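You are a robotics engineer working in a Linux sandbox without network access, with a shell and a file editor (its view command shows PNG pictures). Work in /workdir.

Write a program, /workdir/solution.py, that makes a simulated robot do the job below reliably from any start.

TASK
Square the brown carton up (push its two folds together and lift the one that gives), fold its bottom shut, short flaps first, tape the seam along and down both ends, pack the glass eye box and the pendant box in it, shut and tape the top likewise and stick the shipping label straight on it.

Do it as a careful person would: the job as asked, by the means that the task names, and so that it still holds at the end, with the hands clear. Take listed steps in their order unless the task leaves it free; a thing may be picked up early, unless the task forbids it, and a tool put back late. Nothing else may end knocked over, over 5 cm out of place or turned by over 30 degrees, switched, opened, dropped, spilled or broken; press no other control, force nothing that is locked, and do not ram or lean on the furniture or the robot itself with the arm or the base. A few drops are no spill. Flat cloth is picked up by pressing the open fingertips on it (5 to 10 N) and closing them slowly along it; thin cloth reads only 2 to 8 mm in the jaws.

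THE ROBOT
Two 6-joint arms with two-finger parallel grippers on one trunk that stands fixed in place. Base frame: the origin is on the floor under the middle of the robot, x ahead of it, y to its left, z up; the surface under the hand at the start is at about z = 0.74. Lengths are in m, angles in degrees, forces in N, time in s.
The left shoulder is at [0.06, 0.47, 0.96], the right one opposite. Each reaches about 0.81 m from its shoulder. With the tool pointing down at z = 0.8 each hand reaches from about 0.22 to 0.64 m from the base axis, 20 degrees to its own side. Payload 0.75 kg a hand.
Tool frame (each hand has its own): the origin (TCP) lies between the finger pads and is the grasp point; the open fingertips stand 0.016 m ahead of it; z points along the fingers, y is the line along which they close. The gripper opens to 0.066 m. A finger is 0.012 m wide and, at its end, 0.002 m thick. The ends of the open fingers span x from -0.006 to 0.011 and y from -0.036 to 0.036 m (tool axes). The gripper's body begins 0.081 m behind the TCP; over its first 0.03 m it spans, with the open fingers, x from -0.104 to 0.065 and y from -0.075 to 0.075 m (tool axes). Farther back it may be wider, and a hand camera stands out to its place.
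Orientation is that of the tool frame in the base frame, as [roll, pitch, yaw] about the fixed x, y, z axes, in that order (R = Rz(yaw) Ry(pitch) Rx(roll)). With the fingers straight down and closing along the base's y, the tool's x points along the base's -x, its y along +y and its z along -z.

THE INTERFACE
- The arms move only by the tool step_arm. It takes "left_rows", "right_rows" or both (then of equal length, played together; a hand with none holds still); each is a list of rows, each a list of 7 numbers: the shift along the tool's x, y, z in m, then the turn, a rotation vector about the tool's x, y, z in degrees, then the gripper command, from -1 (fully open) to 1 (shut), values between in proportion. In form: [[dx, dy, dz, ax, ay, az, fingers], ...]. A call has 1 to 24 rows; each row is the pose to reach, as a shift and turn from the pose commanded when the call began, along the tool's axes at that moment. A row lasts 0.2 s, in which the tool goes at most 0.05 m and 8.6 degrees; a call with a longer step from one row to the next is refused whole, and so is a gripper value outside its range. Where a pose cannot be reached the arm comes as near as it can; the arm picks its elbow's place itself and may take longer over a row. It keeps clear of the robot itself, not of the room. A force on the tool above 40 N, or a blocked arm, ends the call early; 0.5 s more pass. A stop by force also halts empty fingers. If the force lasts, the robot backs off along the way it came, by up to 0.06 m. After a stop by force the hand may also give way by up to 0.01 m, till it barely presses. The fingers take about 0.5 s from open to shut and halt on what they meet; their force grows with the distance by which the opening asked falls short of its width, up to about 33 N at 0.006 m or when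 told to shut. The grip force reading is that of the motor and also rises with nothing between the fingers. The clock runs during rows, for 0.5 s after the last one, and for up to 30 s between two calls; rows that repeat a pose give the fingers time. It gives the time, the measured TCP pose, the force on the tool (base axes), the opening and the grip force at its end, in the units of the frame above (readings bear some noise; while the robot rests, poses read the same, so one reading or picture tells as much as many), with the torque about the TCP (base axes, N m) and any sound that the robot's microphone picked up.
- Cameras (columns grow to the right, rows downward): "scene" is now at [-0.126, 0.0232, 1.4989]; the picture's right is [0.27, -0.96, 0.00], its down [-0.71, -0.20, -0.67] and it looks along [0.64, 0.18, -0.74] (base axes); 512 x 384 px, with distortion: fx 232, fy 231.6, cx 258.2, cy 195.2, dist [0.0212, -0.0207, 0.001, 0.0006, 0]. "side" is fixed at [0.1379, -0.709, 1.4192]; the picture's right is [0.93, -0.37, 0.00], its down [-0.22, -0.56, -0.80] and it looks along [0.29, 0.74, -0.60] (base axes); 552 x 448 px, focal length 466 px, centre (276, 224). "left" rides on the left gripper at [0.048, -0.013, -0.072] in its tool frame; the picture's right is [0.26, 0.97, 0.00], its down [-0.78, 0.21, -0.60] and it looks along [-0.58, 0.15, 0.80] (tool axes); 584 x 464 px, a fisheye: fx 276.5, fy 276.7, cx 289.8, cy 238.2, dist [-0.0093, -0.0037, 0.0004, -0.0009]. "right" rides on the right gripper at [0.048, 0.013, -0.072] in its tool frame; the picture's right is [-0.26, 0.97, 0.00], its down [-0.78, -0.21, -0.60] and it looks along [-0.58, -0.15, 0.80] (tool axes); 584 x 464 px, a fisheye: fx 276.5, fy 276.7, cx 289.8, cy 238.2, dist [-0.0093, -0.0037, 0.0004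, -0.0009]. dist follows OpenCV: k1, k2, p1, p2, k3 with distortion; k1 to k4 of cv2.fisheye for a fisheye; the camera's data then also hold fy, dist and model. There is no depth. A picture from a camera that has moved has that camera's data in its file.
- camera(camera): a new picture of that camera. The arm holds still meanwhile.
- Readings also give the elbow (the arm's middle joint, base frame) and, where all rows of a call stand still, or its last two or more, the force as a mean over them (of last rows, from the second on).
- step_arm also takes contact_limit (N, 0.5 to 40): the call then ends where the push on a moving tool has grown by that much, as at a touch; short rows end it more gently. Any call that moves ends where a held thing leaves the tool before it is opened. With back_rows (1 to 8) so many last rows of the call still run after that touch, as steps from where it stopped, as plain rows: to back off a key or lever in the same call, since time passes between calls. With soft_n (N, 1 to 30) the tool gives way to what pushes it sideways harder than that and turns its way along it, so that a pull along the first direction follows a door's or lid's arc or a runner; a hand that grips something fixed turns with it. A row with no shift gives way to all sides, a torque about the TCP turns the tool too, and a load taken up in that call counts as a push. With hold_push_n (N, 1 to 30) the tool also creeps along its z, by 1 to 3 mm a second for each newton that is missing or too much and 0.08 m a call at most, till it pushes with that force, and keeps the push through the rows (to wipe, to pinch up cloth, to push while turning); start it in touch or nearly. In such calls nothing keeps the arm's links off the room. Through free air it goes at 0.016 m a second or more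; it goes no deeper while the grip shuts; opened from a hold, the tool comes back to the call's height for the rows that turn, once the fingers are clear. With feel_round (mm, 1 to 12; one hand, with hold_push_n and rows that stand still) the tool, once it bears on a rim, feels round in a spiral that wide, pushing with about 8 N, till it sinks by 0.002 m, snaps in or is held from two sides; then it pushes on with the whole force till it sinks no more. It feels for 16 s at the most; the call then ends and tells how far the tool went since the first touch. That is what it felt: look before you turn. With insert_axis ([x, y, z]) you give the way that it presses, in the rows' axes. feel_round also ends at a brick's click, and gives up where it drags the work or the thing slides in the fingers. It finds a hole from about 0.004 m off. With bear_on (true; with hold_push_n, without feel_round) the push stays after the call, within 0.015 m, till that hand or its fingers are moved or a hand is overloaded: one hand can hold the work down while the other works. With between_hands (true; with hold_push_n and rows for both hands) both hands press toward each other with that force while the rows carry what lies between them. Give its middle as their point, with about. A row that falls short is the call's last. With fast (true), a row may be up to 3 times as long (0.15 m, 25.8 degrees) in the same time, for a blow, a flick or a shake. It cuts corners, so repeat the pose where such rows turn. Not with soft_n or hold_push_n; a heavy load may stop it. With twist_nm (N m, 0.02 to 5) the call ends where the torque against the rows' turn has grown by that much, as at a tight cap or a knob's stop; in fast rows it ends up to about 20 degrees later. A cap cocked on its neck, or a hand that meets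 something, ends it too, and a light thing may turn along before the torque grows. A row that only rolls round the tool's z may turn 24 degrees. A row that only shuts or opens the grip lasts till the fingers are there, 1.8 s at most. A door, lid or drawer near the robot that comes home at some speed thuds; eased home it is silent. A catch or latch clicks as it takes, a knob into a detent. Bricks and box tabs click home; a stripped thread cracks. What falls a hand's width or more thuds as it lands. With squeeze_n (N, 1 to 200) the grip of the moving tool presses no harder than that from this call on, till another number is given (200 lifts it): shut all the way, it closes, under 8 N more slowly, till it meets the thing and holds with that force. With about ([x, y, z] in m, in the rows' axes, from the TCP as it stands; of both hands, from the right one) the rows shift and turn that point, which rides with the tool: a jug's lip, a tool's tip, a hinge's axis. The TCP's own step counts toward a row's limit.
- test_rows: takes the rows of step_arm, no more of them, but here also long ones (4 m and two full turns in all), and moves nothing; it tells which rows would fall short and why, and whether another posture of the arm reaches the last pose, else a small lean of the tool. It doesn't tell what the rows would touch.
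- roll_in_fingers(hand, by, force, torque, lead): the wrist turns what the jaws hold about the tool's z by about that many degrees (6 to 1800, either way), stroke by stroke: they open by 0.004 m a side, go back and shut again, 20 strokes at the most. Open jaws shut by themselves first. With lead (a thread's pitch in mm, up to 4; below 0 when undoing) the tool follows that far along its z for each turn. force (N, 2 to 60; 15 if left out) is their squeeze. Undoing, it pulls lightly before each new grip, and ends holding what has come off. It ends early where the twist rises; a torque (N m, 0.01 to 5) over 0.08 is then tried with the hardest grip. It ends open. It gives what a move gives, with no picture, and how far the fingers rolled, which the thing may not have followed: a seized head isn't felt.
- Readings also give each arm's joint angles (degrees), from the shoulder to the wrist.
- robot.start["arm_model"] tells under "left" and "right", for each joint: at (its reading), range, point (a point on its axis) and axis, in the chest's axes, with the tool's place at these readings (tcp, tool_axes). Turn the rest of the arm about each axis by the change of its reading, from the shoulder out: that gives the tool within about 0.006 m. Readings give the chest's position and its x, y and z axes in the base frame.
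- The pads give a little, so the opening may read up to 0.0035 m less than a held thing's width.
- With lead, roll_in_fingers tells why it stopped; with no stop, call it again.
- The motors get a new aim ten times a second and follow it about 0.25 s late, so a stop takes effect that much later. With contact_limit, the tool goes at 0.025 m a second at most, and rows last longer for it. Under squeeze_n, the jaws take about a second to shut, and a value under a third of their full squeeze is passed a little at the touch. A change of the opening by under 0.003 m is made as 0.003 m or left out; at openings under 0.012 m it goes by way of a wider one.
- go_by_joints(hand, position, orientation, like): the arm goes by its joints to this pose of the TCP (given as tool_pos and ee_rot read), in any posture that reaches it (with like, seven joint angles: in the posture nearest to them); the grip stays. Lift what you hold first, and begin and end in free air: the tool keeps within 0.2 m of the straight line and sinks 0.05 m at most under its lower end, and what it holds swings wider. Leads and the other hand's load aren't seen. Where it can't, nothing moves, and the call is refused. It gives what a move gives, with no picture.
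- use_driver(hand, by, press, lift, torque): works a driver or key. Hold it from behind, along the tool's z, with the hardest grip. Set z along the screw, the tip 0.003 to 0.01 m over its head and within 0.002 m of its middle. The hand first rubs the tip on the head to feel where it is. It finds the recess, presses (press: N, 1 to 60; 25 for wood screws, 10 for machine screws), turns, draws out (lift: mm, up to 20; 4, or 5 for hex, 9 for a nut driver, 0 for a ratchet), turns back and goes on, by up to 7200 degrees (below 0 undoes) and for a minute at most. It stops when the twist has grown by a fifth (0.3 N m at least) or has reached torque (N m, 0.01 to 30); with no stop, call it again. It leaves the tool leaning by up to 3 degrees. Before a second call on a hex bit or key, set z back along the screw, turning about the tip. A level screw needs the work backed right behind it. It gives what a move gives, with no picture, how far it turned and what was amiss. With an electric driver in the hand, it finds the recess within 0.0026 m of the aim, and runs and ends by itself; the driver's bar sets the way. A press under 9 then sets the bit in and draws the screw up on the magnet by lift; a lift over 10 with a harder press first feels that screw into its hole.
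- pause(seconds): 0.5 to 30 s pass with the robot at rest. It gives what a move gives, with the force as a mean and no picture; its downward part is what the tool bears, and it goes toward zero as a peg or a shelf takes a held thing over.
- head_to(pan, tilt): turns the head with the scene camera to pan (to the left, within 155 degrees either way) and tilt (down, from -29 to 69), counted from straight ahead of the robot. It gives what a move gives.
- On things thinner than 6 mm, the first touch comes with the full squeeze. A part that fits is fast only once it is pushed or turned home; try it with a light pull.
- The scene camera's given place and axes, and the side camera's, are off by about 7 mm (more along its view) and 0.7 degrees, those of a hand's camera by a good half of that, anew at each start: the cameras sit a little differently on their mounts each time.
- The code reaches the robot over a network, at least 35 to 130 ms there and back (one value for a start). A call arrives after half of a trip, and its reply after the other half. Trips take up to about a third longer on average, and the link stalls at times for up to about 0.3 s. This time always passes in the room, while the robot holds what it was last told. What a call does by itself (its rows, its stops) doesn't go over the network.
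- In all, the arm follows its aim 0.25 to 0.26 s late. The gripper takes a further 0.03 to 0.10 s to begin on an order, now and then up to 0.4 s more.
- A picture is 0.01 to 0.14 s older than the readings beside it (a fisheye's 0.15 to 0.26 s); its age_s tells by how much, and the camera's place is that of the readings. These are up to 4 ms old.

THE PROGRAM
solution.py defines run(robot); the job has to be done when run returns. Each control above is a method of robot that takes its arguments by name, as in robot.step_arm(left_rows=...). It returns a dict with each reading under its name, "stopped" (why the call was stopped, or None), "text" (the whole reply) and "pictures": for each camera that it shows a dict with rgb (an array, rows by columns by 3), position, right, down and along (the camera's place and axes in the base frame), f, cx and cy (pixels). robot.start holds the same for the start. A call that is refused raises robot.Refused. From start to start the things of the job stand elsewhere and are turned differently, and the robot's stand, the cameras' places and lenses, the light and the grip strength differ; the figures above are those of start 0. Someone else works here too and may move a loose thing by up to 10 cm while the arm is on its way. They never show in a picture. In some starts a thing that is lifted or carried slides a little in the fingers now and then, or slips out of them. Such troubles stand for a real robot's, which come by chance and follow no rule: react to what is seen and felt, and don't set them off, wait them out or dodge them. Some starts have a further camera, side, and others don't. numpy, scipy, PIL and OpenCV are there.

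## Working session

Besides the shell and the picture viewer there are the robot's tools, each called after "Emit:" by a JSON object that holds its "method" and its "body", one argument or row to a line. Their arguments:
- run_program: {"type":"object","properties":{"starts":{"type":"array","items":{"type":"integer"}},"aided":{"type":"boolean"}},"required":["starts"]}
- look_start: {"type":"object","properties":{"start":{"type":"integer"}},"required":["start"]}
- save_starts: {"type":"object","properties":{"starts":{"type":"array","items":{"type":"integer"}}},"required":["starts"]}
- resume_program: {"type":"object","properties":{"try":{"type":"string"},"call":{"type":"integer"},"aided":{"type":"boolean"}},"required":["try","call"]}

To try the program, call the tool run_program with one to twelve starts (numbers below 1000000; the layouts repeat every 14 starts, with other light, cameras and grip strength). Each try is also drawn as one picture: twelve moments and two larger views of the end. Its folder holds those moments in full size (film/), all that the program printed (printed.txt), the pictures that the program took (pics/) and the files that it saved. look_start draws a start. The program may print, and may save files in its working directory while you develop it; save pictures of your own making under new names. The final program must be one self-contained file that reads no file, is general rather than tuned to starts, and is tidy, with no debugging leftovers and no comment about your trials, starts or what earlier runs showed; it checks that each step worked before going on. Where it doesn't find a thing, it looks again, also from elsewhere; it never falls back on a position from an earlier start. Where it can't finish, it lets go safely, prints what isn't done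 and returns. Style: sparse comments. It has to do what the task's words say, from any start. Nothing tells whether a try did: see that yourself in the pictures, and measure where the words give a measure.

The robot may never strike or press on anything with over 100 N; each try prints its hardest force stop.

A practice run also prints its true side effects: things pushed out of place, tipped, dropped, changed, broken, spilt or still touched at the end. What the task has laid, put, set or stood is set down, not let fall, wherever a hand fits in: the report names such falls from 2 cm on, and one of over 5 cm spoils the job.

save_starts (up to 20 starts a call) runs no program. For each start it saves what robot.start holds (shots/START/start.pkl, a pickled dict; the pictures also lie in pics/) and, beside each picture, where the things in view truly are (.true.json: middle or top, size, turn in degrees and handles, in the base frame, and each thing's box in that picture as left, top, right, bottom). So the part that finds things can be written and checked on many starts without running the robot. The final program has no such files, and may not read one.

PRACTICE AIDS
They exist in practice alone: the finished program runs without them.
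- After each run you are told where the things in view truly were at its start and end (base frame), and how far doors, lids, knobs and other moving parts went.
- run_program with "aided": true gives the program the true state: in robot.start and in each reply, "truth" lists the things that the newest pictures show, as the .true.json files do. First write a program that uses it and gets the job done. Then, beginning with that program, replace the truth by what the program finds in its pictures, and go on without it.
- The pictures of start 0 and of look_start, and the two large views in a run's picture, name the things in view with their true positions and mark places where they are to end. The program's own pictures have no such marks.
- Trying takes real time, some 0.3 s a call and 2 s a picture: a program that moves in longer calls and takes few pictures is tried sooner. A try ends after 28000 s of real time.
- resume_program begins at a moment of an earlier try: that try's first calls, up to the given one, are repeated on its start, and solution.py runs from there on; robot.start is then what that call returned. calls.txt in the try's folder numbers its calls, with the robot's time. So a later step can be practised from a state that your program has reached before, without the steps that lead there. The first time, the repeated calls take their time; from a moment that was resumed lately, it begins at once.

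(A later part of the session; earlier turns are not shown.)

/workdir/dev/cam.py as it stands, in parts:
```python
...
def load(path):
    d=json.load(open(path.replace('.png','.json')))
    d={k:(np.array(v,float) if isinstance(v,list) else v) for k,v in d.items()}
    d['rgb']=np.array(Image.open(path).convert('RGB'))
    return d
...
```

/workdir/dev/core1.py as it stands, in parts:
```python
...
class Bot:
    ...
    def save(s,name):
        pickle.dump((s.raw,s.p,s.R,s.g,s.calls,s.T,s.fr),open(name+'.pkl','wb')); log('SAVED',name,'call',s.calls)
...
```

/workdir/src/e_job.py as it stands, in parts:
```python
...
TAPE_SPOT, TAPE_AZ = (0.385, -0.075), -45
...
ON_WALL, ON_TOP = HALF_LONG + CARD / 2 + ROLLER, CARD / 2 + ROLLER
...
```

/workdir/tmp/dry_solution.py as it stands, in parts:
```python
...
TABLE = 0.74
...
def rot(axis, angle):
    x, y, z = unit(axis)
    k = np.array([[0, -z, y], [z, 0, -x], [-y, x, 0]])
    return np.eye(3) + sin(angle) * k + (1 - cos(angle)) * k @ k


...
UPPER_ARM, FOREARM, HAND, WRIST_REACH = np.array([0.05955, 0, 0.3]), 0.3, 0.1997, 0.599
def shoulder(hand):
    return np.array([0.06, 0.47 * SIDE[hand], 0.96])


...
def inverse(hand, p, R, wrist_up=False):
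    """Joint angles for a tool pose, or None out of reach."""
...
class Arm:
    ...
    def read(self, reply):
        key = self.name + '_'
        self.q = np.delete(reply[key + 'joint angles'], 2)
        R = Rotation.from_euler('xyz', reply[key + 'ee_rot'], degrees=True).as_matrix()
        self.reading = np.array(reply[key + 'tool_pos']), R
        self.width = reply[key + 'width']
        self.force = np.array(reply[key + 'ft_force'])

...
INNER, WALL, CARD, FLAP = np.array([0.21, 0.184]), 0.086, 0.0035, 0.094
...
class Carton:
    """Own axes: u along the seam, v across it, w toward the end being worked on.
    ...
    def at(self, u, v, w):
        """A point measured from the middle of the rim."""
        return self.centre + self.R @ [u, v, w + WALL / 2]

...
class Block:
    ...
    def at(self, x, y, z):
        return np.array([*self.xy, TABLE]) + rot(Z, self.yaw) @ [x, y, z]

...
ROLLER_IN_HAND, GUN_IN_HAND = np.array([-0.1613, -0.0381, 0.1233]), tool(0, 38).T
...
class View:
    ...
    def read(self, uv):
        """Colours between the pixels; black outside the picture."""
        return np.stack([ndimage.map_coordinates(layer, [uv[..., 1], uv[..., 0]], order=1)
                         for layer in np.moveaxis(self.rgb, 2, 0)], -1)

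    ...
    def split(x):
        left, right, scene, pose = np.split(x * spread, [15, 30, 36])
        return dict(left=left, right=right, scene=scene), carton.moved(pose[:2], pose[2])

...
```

```bash
cd /workdir; cat src/x1.py | head -40; cat src/xh.py
```

```text
def extra(job):
    rig, carton = job.rig, job.carton; r=rig.robot
    Q, foot = rot(Z, carton.az), carton.with_shear(90).centre
    foot[2] = TABLE
    ground = dict.fromkeys(SIDE, 0.0)
    def left(u, z, push=0.0, tilt=25):
        p = foot + Q @ [u, -0.008, z + ground['left']]
        return by_tip(p + rig.left.give(p, push * Q[:, 0]), Q @ tool(0, tilt), SHUT)
    def right(u, z, push=0.0):
        p, R = foot + Q @ [u, -0.008, z + ground['right']], Q @ rot(Z, 30) @ rot(X, 17) @ tool(180, 0)
        return p + rig.right.give(p, -push * Q[:, 0]) - R @ [-0.0035, 0.033, 0.016], R, OPEN
    def sh(tag):
        if r.dry: return 2
        job.eyes.view(); t=r.T; s=t['brown carton left wall']['now']
        a,b=rig.left.tip(),rig.right.true_pose(); b=b[0]+b[1]@[-0.0035,0.033,0.016]
        log('  EXP',tag,'tilt',t['brown carton']['tilt'],'sh',s,'L',np.round(Q.T@(a-foot)*1000-[0,0,ground['left']*1000],1),'R',np.round(Q.T@(b-foot)*1000-[0,0,ground['right']*1000],1)); return s
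    rig.travel(left=left(-0.125, 0.12,tilt=8), right=right(0.305, 0.12))
    rig.line(left=left(-0.12, 0.025,tilt=8), right=right(0.305, 0.025))
    rig.line(step=0.008, left=left(-0.117, 0.008,tilt=8), right=right(0.305, 0.008))
    ground = {hand: rig.touch_down(hand) - pose[0][2] for hand, pose in (('left', left(0,0,0,8)), ('right', right(0,0)))}
    log(ground)
    for tilt,z in ((8,-0.002),(8,0.001),(4,-0.002),(12,-0.002)):
        rig.line(step=0.008, left=left(-0.118, z+0.001,0,tilt), right=right(0.303, 0.001))
        rig.line(step=0.004, left=left(-0.1125, z,0,tilt), right=right(0.291, 0))
        rig.line(step=0.004, left=left(-0.1125, z, 9,tilt), right=right(0.291, 0, 9))
        rig.move('right', right(0.29, 0.016, 9), step=0.003)
        for F in (13,16,19,22,26,30):
            rig.line(step=0.003, hold=2, left=left(-0.1125, z, F,tilt), right=right(0.29, 0.016, F))
            s=sh(f'{tilt} {z} F{F}')
            if s>4: break
        rig.line(step=0.004, left=left(-0.1125, z, 6,tilt), right=right(0.291, 0, 6))
        rig.line(step=0.004, left=left(-0.118, z+0.001,0,tilt), right=right(0.303, 0.001))
        if sh('rest')>2.3:
            rig.move('right',right(0.303,0.04)); rig.move('right',right(0.15,0.04)); rig.move('right',right(0.15,0.006),step=0.005); rig.pause(5)
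            rig.move('right',right(0.15,0.04)); rig.move('right',right(0.305,0.04)); sh('flattened')
def helpers(job):
    rig=job.rig; off=np.zeros(3)
    def pose(u,w,dip):
        p,R,g=job.roller(u,w,dip); return p+job.carton.R@off,R,g
    def go(u,w,dip,tag='',step=0.012,look=True,fix=0):
        rig.move('right',pose(u,w,dip),step=step,swing=2.5)
        if look:
            t=gun_log(job,tag)
            if fix and t is not None: off[:]+=fix*(np.array([u,0,w])-t)
    return go,off,pose,HALF_LONG+CARD/2+ROLLER,ROLLER+CARD/2
```

```bash
cd /workdir; ls runs/041_start1 runs/098_start9 | head -60 | tr '\n' ' '; echo; for r in 035 041 042; do tail -2 runs/${r}_start1/calls.txt | cut -c1-300; done; cat src/guns.json; python3 - <<'E'
import json,glob
for s in range(14):
    T={}
    for f in glob.glob(f'/workdir/shots/{s}/pics/*.true.json'):
        for t in json.load(open(f))['things']: T[t['name']]=t
    print(s,T['brown carton']['centre'],T['brown carton']['yaw'],[ (k,v['centre'][:2]) for k,v in T.items() if not k.startswith('brown') and k not in('pendant box','glass eye box','shipping label','label feeder','red tape gun')])
E
```

```text
runs/041_start1: calls.txt film film.png log.txt pics printed.txt solution.py  runs/098_start9: after0.pkl after1.pkl after10.pkl after11.pkl after12.pkl after13.pkl after14.pkl after15.pkl after16.pkl after17.pkl after18.pkl after19.pkl after2.pkl after20.pkl after21.pkl after22.pkl after23.pkl after24.pkl after25.pkl after26.pkl after27.pkl after28.pkl after29.pkl after3.pkl after30.pkl after31.pkl after32.pkl after33.pkl after34.pkl after4.pkl after5.pkl after6.pkl after7.pkl after8.pkl after9.pkl calls.txt film film.png guess091.pkl guess097.pkl guess100.pkl guess106.pkl guess112.pkl guess119.pkl guess127.pkl guess133.pkl guess139.pkl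 guess141.pkl guess146.pkl guess154.pkl 
126 284.4 s camera
127 284.5 s camera
176 328.3 s camera
177 330.3 s step_arm
192 342.8 s camera
193 342.9 s camera
{"0": [0.47715634484736924, -0.4246012780404252, 10.426178801035256], "1": [0.5840735456413286, -0.3827549716798665, -0.7330049550330442], "2": [0.418296240727811, -0.3103784596025547, 4.193928540512044], "3": [0.5812341653141575, -0.4365097597757646, 10.26604593413506], "4": [0.4903322056773394, -0.4245819802676103, 5.61057377482879], "5": [0.5223661924995063, -0.3465438335739978, 33.07451731141416], "6": [0.5290770560284552, -0.3882406114972442, 14.186788753312491], "7": [0.47674263385882154, -0.42407591978891623, 10.367410009038668], "8": [0.4774953899772946, -0.4238938127044036, 10.60071398715686], "9": [0.42450028592194333, -0.4250410767572217, 10.1408749759199], "10": [0.5258671696032303, -0.42347116567056914, 10.219689140301673], "11": [0.5920083112755088, -0.40840301454206923, -1.677330088785768], "12": [0.4765502230200114, -0.4236528149813627, 10.413759895094822], "13": [0.42372755846050614, -0.32443861305876665, 10.321927365743552]}0 [0.412, -0.028, 0.742] -90.0 []
1 [0.39, -0.009, 0.742] -88.0 []
2 [0.308, 0.085, 0.742] -88.0 [('clay scale', [0.525, -0.78])]
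3 [0.408, -0.042, 0.742] -76.0 []
4 [0.392, -0.062, 0.742] -97.0 []
5 [0.437, -0.006, 0.742] -107.0 []
6 [0.439, -0.04, 0.742] -80.0 []
7 [0.412, -0.028, 0.742] -90.0 []
8 [0.412, -0.028, 0.742] -90.0 []
9 [0.362, -0.028, 0.742] -90.0 [('leaflet', [0.759, -0.12])]
10 [0.446, -0.042, 0.742] -91.0 []
11 [0.502, -0.06, 0.742] -90.0 []
12 [0.412, -0.028, 0.742] -90.0 [('leaflet', [0.809, -0.12])]
13 [0.362, 0.072, 0.742] -90.0 []
```

```bash
cd /workdir; python3 - <<'E'
from PIL import Image
import glob
ims=[]
for r in ('035','041','042'):
    f=sorted(glob.glob(f'runs/{r}_start1/film/*'))
    print(r,[x.split('/')[-1] for x in f][-3:])
    im=Image.open(f'runs/{r}_start1/film.png'); print(im.size)
    W,H=im.size
    ims.append(im.crop((0,int(H*0.6),W,H)).resize((W*2//3,int(H*0.4*2/3))))
m=Image.new('RGB',(ims[0].width,sum(i.height for i in ims)))
y=0
for i in ims: m.paste(i,(0,y)); y+=i.height
m.save('tmp/m.png'); print(m.size)
E
```

```text
035 ['09_282s.png', '10_284s.png', '11_285s.png']
(1280, 1000)
041 ['09_328s.png', '10_330s.png', '11_330s.png']
(1280, 1000)
042 ['09_339s.png', '10_343s.png', '11_343s.png']
(1280, 1000)
(853, 798)
```

View /workdir/tmp/m.png

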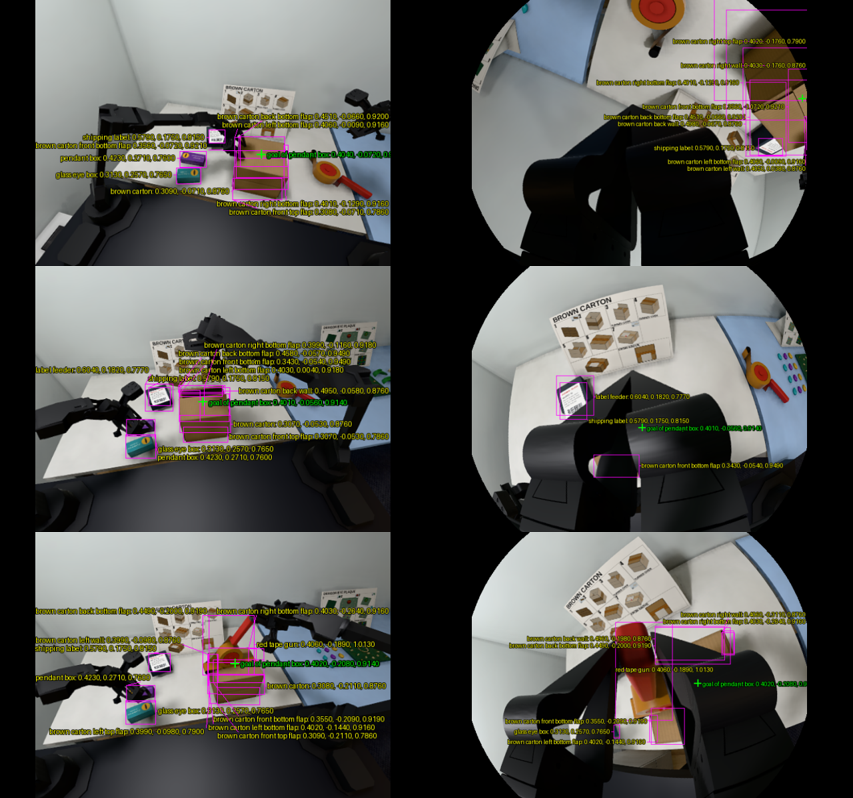

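```bash
cd /workdir; cat > tmp/q6.py <<'E'
import glob
exec(''.join(open(f).read() for f in sorted(glob.glob('/workdir/src/[a-e]_*.py'))))
np.set_printoptions(precision=0,suppress=True,linewidth=200)
pts=[(0.12,0.08,75),(ON_WALL+0.035,0.04,50),(ON_WALL+0.025,-0.03,37),(ON_WALL-0.026,-0.03,37),(ON_WALL-0.026,0.02,45),(0.08,0,75),(-0.03,0,75),(-0.03,0.02,75),(-0.03,0.05,75),(0.02,0.05,75),(0.1,0.06,75),(0.16,0.11,60)]
for shut in (False,True):
  for az in (-47,-45,-42,-39,-36):
    c=Carton(np.array([*TAPE_SPOT,TABLE+WALL/2+(CARD/2 if shut else FLAP)]),az)
    out=[]
    for u,w,dip in pts:
        R=c.R@rot(Y,180-dip)@rot(X,90)@GUN_IN_HAND.T
        p=c.at(u,0,w)-R@ROLLER_IN_HAND+0.012*Z
        q=inverse('right',p,R); wr=np.linalg.norm(p-HAND*R[:,2]-shoulder('right'))
        out.append((q,wr))
    print(shut,az,'q6',np.array([o[0][5] if o[0] is not None else np.nan for o in out]),'q4',np.array([o[0][3] if o[0] is not None else np.nan for o in out]),'q5min %.0f'%min(o[0][4] for o in out if o[0] is not None),'wr %.3f'%max(o[1] for o in out))
E
python3 tmp/q6.py; grep -h "SEE" runs/098_start{9,4}/log.txt | grep -o 'q[0-9.]*/[0-9.]*' | cut -d/ -f2 | sort | uniq -c | awk '{printf "%s:%s ",$2,$1}'; echo; RUN=runs/098_start13 N=14 W=170 ./lg | head -0; grep -n -A26 "STEP 1" runs/098_start13/log.txt | tail -13 | cut -c1-160
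```

```text
False -47 q6 [156. 145. 134. 131. 139. 149. 171. 174. 176. 166. 155. 157.] q4 [34. 61. 73. 76. 67. 38. 22. 20. 18. 26. 34. 49.] q5min 35 wr 0.571
False -45 q6 [154. 146. 136. 132. 140. 147. 167. 169. 173. 163. 154. 158.] q4 [35. 60. 72. 75. 67. 39. 25. 23. 21. 28. 35. 50.] q5min 36 wr 0.582
False -42 q6 [153. 148. 140. 134. 142. 144. 161. 164. 168. 159. 151. 161.] q4 [37. 60. 71. 73. 66. 41. 30. 27. 25. 31. 37. 50.] q5min 38 wr 0.597
False -39 q6 [151. 152. 144. 137. 143. 142. 156. 159. 163. 155. 149.  nan] q4 [38. 60. 69. 72. 65. 43. 33. 31. 28. 34. 39. nan] q5min 41 wr 0.613
False -36 q6 [151. 158. 149. 140. 145. 140. 151. 154. 159. 152. 148.  nan] q4 [39. 59. 68. 70. 64. 44. 37. 34. 31. 36. 40. nan] q5min 43 wr 0.629
True -47 q6 [142. 130. 122. 117. 123. 129. 152. 158. 165. 152. 141. 141.] q4 [43. 67. 77. 82. 75. 54. 39. 33. 27. 37. 44. 55.] q5min 20 wr 0.521
True -45 q6 [140. 131. 124. 119. 125. 128. 147. 153. 160. 148. 139. 141.] q4 [43. 66. 76. 80. 73. 54. 43. 37. 31. 39. 45. 55.] q5min 22 wr 0.532
True -42 q6 [138. 133. 128. 122. 127. 126. 140. 146. 154. 144. 137. 142.] q4 [44. 64. 74. 78. 72. 55. 47. 42. 36. 42. 46. 54.] q5min 25 wr 0.549
True -39 q6 [137. 136. 132. 125. 129. 124. 135. 141. 148. 140. 135. 144.] q4 [45. 63. 72. 75. 70. 55. 50. 45. 39. 44. 47. 54.] q5min 28 wr 0.566
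True -36 q6 [136. 139. 137. 128. 131. 123. 131. 137. 143. 137. 133. 146.] q4 [46. 62. 70. 74. 68. 55. 53. 48. 42. 46. 47. 54.] q5min 31 wr 0.583
0.08:1 0.23:1 0.26:1 0.30:1 0.40:1 0.41:1 0.44:1 0.45:1 0.47:2 0.49:1 0.50:2 0.51:3 0.52:4 0.53:1 0.56:6 0.57:2 0.58:2 0.59:1 0.60:3 0.61:2 0.63:1 0.64:4 0.65:6 0.66:3 0.67:3 0.69:4 0.71:3 0.72:7 0.73:5 0.74:3 0.75:6 0.76:4 0.77:3 0.78:4 0.79:4 0.80:5 0.81:4 0.82:3 0.83:3 0.84:3 0.85:4 0.86:5 0.87:1 0.88:2 0.89:1 0.90:4 0.91:2 0.92:5 0.93:2 0.94:1 0.95:2 0.96:3 0.97:1 0.98:3 
25-74 136s l(348,177,754) e11,7,3 r1 F-3,10,9 w0.0 r(376,-197,766) e6,-9,0 r1 F-3,-8,5 w66.0  
26-75 138s r(376,-196,782) e5,-10,-3 r1 F0,-6,-4 w66.0  
27-76 140s l(339,163,754) e21,18,3 r3 F-1,16,12 w0.0 r(368,-182,782) e11,-25,-5 r3 F-2,-16,2 w66.0  
28-  PEEK 77 [0.362, 0.072, 0.742] -90.0 0 sh 5.4
29-78 143s l(344,172,755) e11,11,2 r2 F5,5,1 w0.0 r(372,-181,823) e8,-16,-3 r2 F-1,-8,-2 w66.0  
30-  PEEK 79 [0.363, 0.07, 0.742] -91.0 0 sh 18.6
31-  NOTE span 9.0
32-80 147s l(350,133,759) e9,15,-2 r2 F-2,10,11 w0.0 r(377,-204,885) e1,-7,-3 r1 F0,-3,-3 w66.0  
33-  PEEK 81 [0.365, 0.033, 0.75] -92.0 4 sh 30.4
34-82 150s l(352,80,760) e5,3,-1 r0 F-2,4,0 w0.0 r(378,-211,927) e2,-4,0 r0 F0,-2,-1 w66.0  
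35-  PEEK 83 [0.364, -0.036, 0.745] -91.0 2 sh 64.2
36-84 154s l(352,85,767) e1,2,-2 r0 F1,0,1 w0.0 r(377,-134,944) e2,-2,2 r0 F-3,-6,2 w66.0  
37-  PEEK 85 [0.361, -0.035, 0.75] -90.0 4 sh 92.4
```

```bash
cd /workdir; grep -H "REJECTED" runs/098_*/log.txt | cut -c10-170; echo; grep -H "SEE" runs/098_*/log.txt | grep -E "q[0-9.]+/0\.[0-3]|q0\.[0-4]" | grep -v REJ | cut -c10-170; grep -A42 "STEP 1 " runs/098_start13/log.txt | grep -B0 -A12 "PEEK 85" | cut -c1-150;  grep -B1 -A12 "STEP 2 " runs/098_start13/log.txt | head -0;  grep -B7 "STEP 2 " runs/098_start{9,13}/log.txt -h| cut -c1-150
```

```text
start13/log.txt:  SEE 90 REJECTED s q0.68/0.13 (244,-43,835) az-59.1 sh91.3 L0 R2 F0 K-0 | STALE e-117,78,52 a30.9 TRUE sh20 L0 R-0 F0 K0 t4
start13/log.txt:  SEE 91 REJECTED s q0.68/0.15 (244,-45,835) az-59.4 sh91.9 L0 R-0 F0 K-1 | STALE e-117,76,52 a30.6 TRUE sh20 L0 R-0 F0 K0 t4
start13/log.txt:  SEE 97 REJECTED s q0.65/0.12 (252,-61,835) az-73.9 sh91.1 L0 R1 F0 K-0 | STALE e-109,61,52 a16.1 TRUE sh20 L0 R-0 F0 K0 t4
start13/log.txt:  SEE 98 REJECTED s q0.65/0.13 (252,-60,835) az-73.7 sh91.3 L-0 R0 F0 K-0 | STALE e-109,61,52 a16.3 TRUE sh20 L0 R-0 F0 K0 t4
start13/log.txt:  SEE 101 REJECTED s q0.65/0.13 (253,-65,835) az-75.0 sh91.3 L-0 R2 F0 K0 | STALE e-108,56,52 a15.0 TRUE sh20 L0 R-0 F0 K0 t4
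start13/log.txt:  SEE 102 REJECTED s q0.66/0.14 (252,-59,835) az-73.5 sh92.0 L0 R-1 F0 K-0 | STALE e-109,62,52 a16.5 TRUE sh20 L0 R-0 F0 K0 t4
start13/log.txt:  SEE 108 REJECTED s q0.55/0.09 (243,-72,835) az-105.1 sh83.9 L0 R0 F0 K0 | STALE e-118,49,51 a-15.1 TRUE sh20 L0 R-0 F0 K0 t4
start13/log.txt:  SEE 109 REJECTED s q0.55/0.10 (243,-72,835) az-104.7 sh83.8 L0 R0 F0 K0 | STALE e-118,49,51 a-14.7 TRUE sh20 L0 R-0 F0 K0 t4
start13/log.txt:  SEE 115 REJECTED s q0.53/0.13 (246,-73,843) az-98.8 sh83.6 L0 R-0 F0 K0 | STALE e-115,48,59 a-8.8 TRUE sh20 L0 R-0 F0 K0 t4
start13/log.txt:  SEE 116 REJECTED s q0.54/0.15 (246,-73,843) az-98.7 sh83.6 L-0 R-0 F0 K0 | STALE e-115,48,59 a-8.7 TRUE sh20 L0 R-0 F0 K0 t4
start13/log.txt:  SEE 123 REJECTED s q0.50/0.16 (243,-47,877) az-107.4 sh91.1 L-20 R-22 F-0 K2 | STALE e-84,75,127 a-17.4 TRUE sh160 L0 R-0 F0 K0 t4
start13/log.txt:  SEE 124 REJECTED s q0.50/0.17 (240,-49,877) az-103.6 sh92.2 L-19 R-17 F2 K5 | STALE e-87,73,127 a-13.6 TRUE sh160 L0 R-0 F0 K0 t4
start13/log.txt:  SEE 132 REJECTED s q0.53/0.09 (246,-64,877) az-59.3 sh90.2 L-31 R21 F-0 K1 | STALE e-82,58,127 a30.7 TRUE sh160 L0 R-0 F0 K0 t4
start13/log.txt:  SEE 133 REJECTED s q0.53/0.09 (246,-70,877) az-58.6 sh90.1 L-30 R24 F-1 K0 | STALE e-81,52,127 a31.4 TRUE sh160 L0 R-0 F0 K0 t4
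start13/log.txt:  SEE 139 REJECTED s q0.53/0.11 (264,-66,877) az-54.4 sh88.6 L-31 R64 F1 K3 | STALE e-64,55,127 a35.6 TRUE sh160 L0 R-0 F0 K0 t4
start13/log.txt:  SEE 140 REJECTED s q0.53/0.11 (262,-62,877) az-53.2 sh89.3 L-30 R66 F0 K2 | STALE e-65,60,127 a36.8 TRUE sh160 L0 R-0 F0 K0 t4
start13/log.txt:  SEE 146 REJECTED s q0.57/0.15 (263,-60,877) az-53.3 sh90.3 L50 R66 F2 K2 | STALE e-65,61,127 a36.7 TRUE sh160 L0 R-0 F0 K0 t4
start13/log.txt:  SEE 147 REJECTED s q0.57/0.16 (262,-58,877) az-55.1 sh90.2 L50 R67 F7 K3 | STALE e-65,64,127 a34.9 TRUE sh160 L0 R-0 F0 K0 t4
start13/log.txt:  SEE 149 REJECTED s q0.60/0.15 (274,-65,877) az-53.7 sh90.2 L85 R95 F3 K1 | STALE e-54,57,127 a36.3 TRUE sh160 L0 R-0 F0 K0 t4
start13/log.txt:  SEE 150 REJECTED s q0.59/0.17 (273,-65,877) az-54.0 sh90.2 L85 R94 F4 K1 | STALE e-54,57,127 a36.0 TRUE sh160 L0 R-0 F0 K0 t4
start13/log.txt:  SEE 155 REJECTED s q0.59/0.19 (267,-63,877) az-53.7 sh88.9 L91 R93 F2 K4 | STALE e-61,59,127 a36.3 TRUE sh160 L0 R-0 F0 K0 t4
start13/log.txt:  SEE 156 REJECTED s q0.59/0.20 (267,-63,877) az-53.4 sh89.1 L90 R94 F1 K3 | STALE e-60,58,127 a36.6 TRUE sh160 L0 R-0 F0 K0 t4
start13/log.txt:  SEE 164 REJECTED s q0.62/0.20 (269,-65,877) az-52.2 sh90.4 L90 R94 F37 K2 | STALE e-59,56,127 a37.8 TRUE sh160 L0 R-0 F0 K0 t4
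start13/log.txt:  SEE 165 REJECTED s q0.62/0.19 (267,-65,877) az-52.0 sh90.1 L90 R94 F37 K2 | STALE e-60,56,127 a38.0 TRUE sh160 L0 R-0 F0 K0 t4
start13/log.txt:  SEE 169 REJECTED s q0.60/0.15 (270,-65,877) az-53.7 sh89.0 L90 R94 F90 K0 | STALE e-57,56,127 a36.3 TRUE sh160 L0 R-0 F0 K0 t4
start13/log.txt:  SEE 170 REJECTED s q0.60/0.16 (271,-65,877) az-53.8 sh89.5 L90 R95 F90 K0 | STALE e-56,56,127 a36.2 TRUE sh160 L0 R-0 F0 K0 t4
start13/log.txt:  SEE 179 REJECTED s q0.77/0.16 (274,-65,877) az-56.1 sh89.3 L90 R95 F90 K30 | STALE e-54,57,127 a33.9 TRUE sh160 L0 R-0 F0 K0 t4
start13/log.txt:  SEE 180 REJECTED s q0.77/0.17 (274,-64,877) az-56.8 sh89.3 L90 R96 F90 K30 | STALE e-54,57,127 a33.2 TRUE sh160 L0 R-0 F0 K0 t4
start13/log.txt:  SEE 188 REJECTED s q0.82/0.24 (301,-91,877) az-91.4 sh90.3 L90 R95 F90 K90 | STALE e-26,30,127 a-1.4 TRUE sh160 L0 R-0 F0 K0 t4
start13/log.txt:  SEE 189 REJECTED s q0.82/0.24 (301,-91,877) az-91.5 sh90.3 L90 R95 F90 K90 | STALE e-26,31,127 a-1.5 TRUE sh160 L0 R-0 F0 K0 t4
start13/log.txt:  SEE 199 REJECTED s q0.73/0.20 (319,-30,877) az-54.8 sh91.1 L90 R95 F90 K90 | STALE e-9,92,127 a35.2 TRUE sh160 L0 R-0 F0 K0 t4
start13/log.txt:  SEE 200 REJECTED s q0.74/0.20 (314,-29,877) az-57.5 sh91.7 L90 R95 F90 K90 | STALE e-13,92,127 a32.5 TRUE sh160 L0 R-0 F0 K0 t4
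start13/log.txt:  SEE 203 REJECTED s q0.74/0.13 (292,-68,877) az-46.5 sh89.2 L90 R95 F90 K90 | STALE e-36,53,127 a43.5 TRUE sh160 L0 R-0 F0 K0 t4
start13/log.txt:  SEE 204 REJECTED s q0.73/0.14 (294,-68,877) az-46.9 sh89.2 L90 R95 F91 K90 | STALE e-34,53,127 a43.1 TRUE sh160 L0 R-0 F0 K0 t4
start13/log.txt:  SEE 217 REJECTED s q0.72/0.20 (298,-54,877) az-47.3 sh89.3 L90 R95 F90 K90 | STALE e-30,68,127 a42.7 TRUE sh160 L0 R-0 F0 K0 t4
start13/log.txt:  SEE 218 REJECTED s q0.72/0.21 (299,-57,877) az-48.6 sh89.8 L90 R95 F90 K90 | STALE e-29,65,127 a41.4 TRUE sh160 L0 R-0 F0 K0 t4
start4/log.txt:  SEE 383 REJECTED l q0.62/0.23 purple (405,163,740) y78 | e-2,0 a2.6
start4/log.txt:  SEE 569 REJECTED s q1.00/0.08 Gun (505,-199,999) y141 | true 93,101,47 e-11,-110,2 vs prior 3,-4,0 rot 0,0,-1
start6/log.txt:  SEE 202 REJECTED s q1.00/0.12 Gun (516,-195,1087) y140 | true 87,79,46 e-9,-80,1 vs prior 8,-7,-3 rot 0,0,-2
start7/log.txt:  SEE 201 REJECTED s q1.00/0.15 Gun (509,-192,1081) y139 | true 87,76,42 e-25,-78,1 vs prior 12,-14,-4 rot 0,0,-4
start8/log.txt:  SEE 202 REJECTED s q1.00/0.19 Gun (511,-194,1082) y136 | true 93,65,42 e-25,-62,3 vs prior 11,-13,-6 rot 0,1,-4

start13/log.txt:  SEE 184 s q0.83/0.30 (301,-92,877) az-91.0 sh91.0 L90 R95 F90 K90 | STALE e-26,29,127 a-1.0 TRUE sh160 L0 R-0 F0 K0 t4
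start4/log.txt:  SEE 357 l q0.62/0.30 teal (314,238,740) y-81 | e-1,5 a1.0
start4/log.txt:  SEE 390 l q0.63/0.26 purple (404,159,740) y78 | e-3,-4 a2.7
start5/log.txt:  SEE 112 s q0.83/0.37 (422,-109,843) az-89.3 sh90.2 L8 R2 F-2 K-3 | e-2,1,2 a-0.3 TRUE sh90 L-0 R1 F-1 K-1 t1
  PEEK 85 [0.361, -0.035, 0.75] -90.0 4 sh 92.4
86 156s r(377,-134,941) e2,2,5 r1 F0,0,11 w65.8  
87 158s l(352,98,770) e-1,0,-3 r0 F2,-1,-4 w0.0  
88 159s l(352,123,830) e1,1,-1 r0 F3,-2,-3 w0.0  
89 160s l(352,183,910) e0,0,-1 r0 F3,-1,-2 w0.0  
  SEE 90 REJECTED s q0.68/0.13 (244,-43,835) az-59.1 sh91.3 L0 R2 F0 K-0 | STALE e-117,78,52 a30.9 TRUE sh20 L0 R-0 F0 K0 t4
  SEE 91 REJECTED s q0.68/0.15 (244,-45,835) az-59.4 sh91.9 L0 R-0 F0 K-1 | STALE e-117,76,52 a30.6 TRUE sh20 L0 R-0 F0 K0 t4
SAVED after1 call 91
STEP 2 set_creases
93 172s l(196,70,1024) e-2,-2,0 r0 F0,3,-1 w51.8  
94 173s l(206,70,901) e0,0,0 r0 F0,0,1 w51.8  
95 175s l(253,70,886) e0,0,0 r0 F-1,0,1 w51.8  
96 177s l(253,70,886) e1,0,-2 r0 F0,0,0 w0.0  
  PEEK 86 [0.362, -0.134, 0.749] -90.0 4 sh 92.0
87 154s r(377,-234,940) e3,1,6 r1 F0,0,14 w65.8  
88 156s l(350,-3,769) e0,1,-3 r0 F3,-4,-2 w0.0  
89 157s l(350,22,829) e2,2,-3 r0 F3,-2,-3 w0.0  
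90 159s l(350,82,909) e1,0,-2 r0 F3,-3,-2 w0.0  
  SEE 91 s q0.83/0.78 (362,-134,835) az-89.9 sh89.2 L1 R-0 F1 K-1 | e0,1,0 a0.1 TRUE sh89 L0 R-0 F0 K0 t0
SAVED after1 call 91
STEP 2 set_creases
--
86 156s r(377,-134,941) e2,2,5 r1 F0,0,11 w65.8  
87 158s l(352,98,770) e-1,0,-3 r0 F2,-1,-4 w0.0  
88 159s l(352,123,830) e1,1,-1 r0 F3,-2,-3 w0.0  
89 160s l(352,183,910) e0,0,-1 r0 F3,-1,-2 w0.0  
  SEE 90 REJECTED s q0.68/0.13 (244,-43,835) az-59.1 sh91.3 L0 R2 F0 K-0 | STALE e-117,78,52 a30.9 TRUE sh20 L0 R-0 F0 K0 t4
  SEE 91 REJECTED s q0.68/0.15 (244,-45,835) az-59.4 sh91.9 L0 R-0 F0 K-1 | STALE e-117,76,52 a30.6 TRUE sh20 L0 R-0 F0 K0 t4
SAVED after1 call 91
STEP 2 set_creases
```

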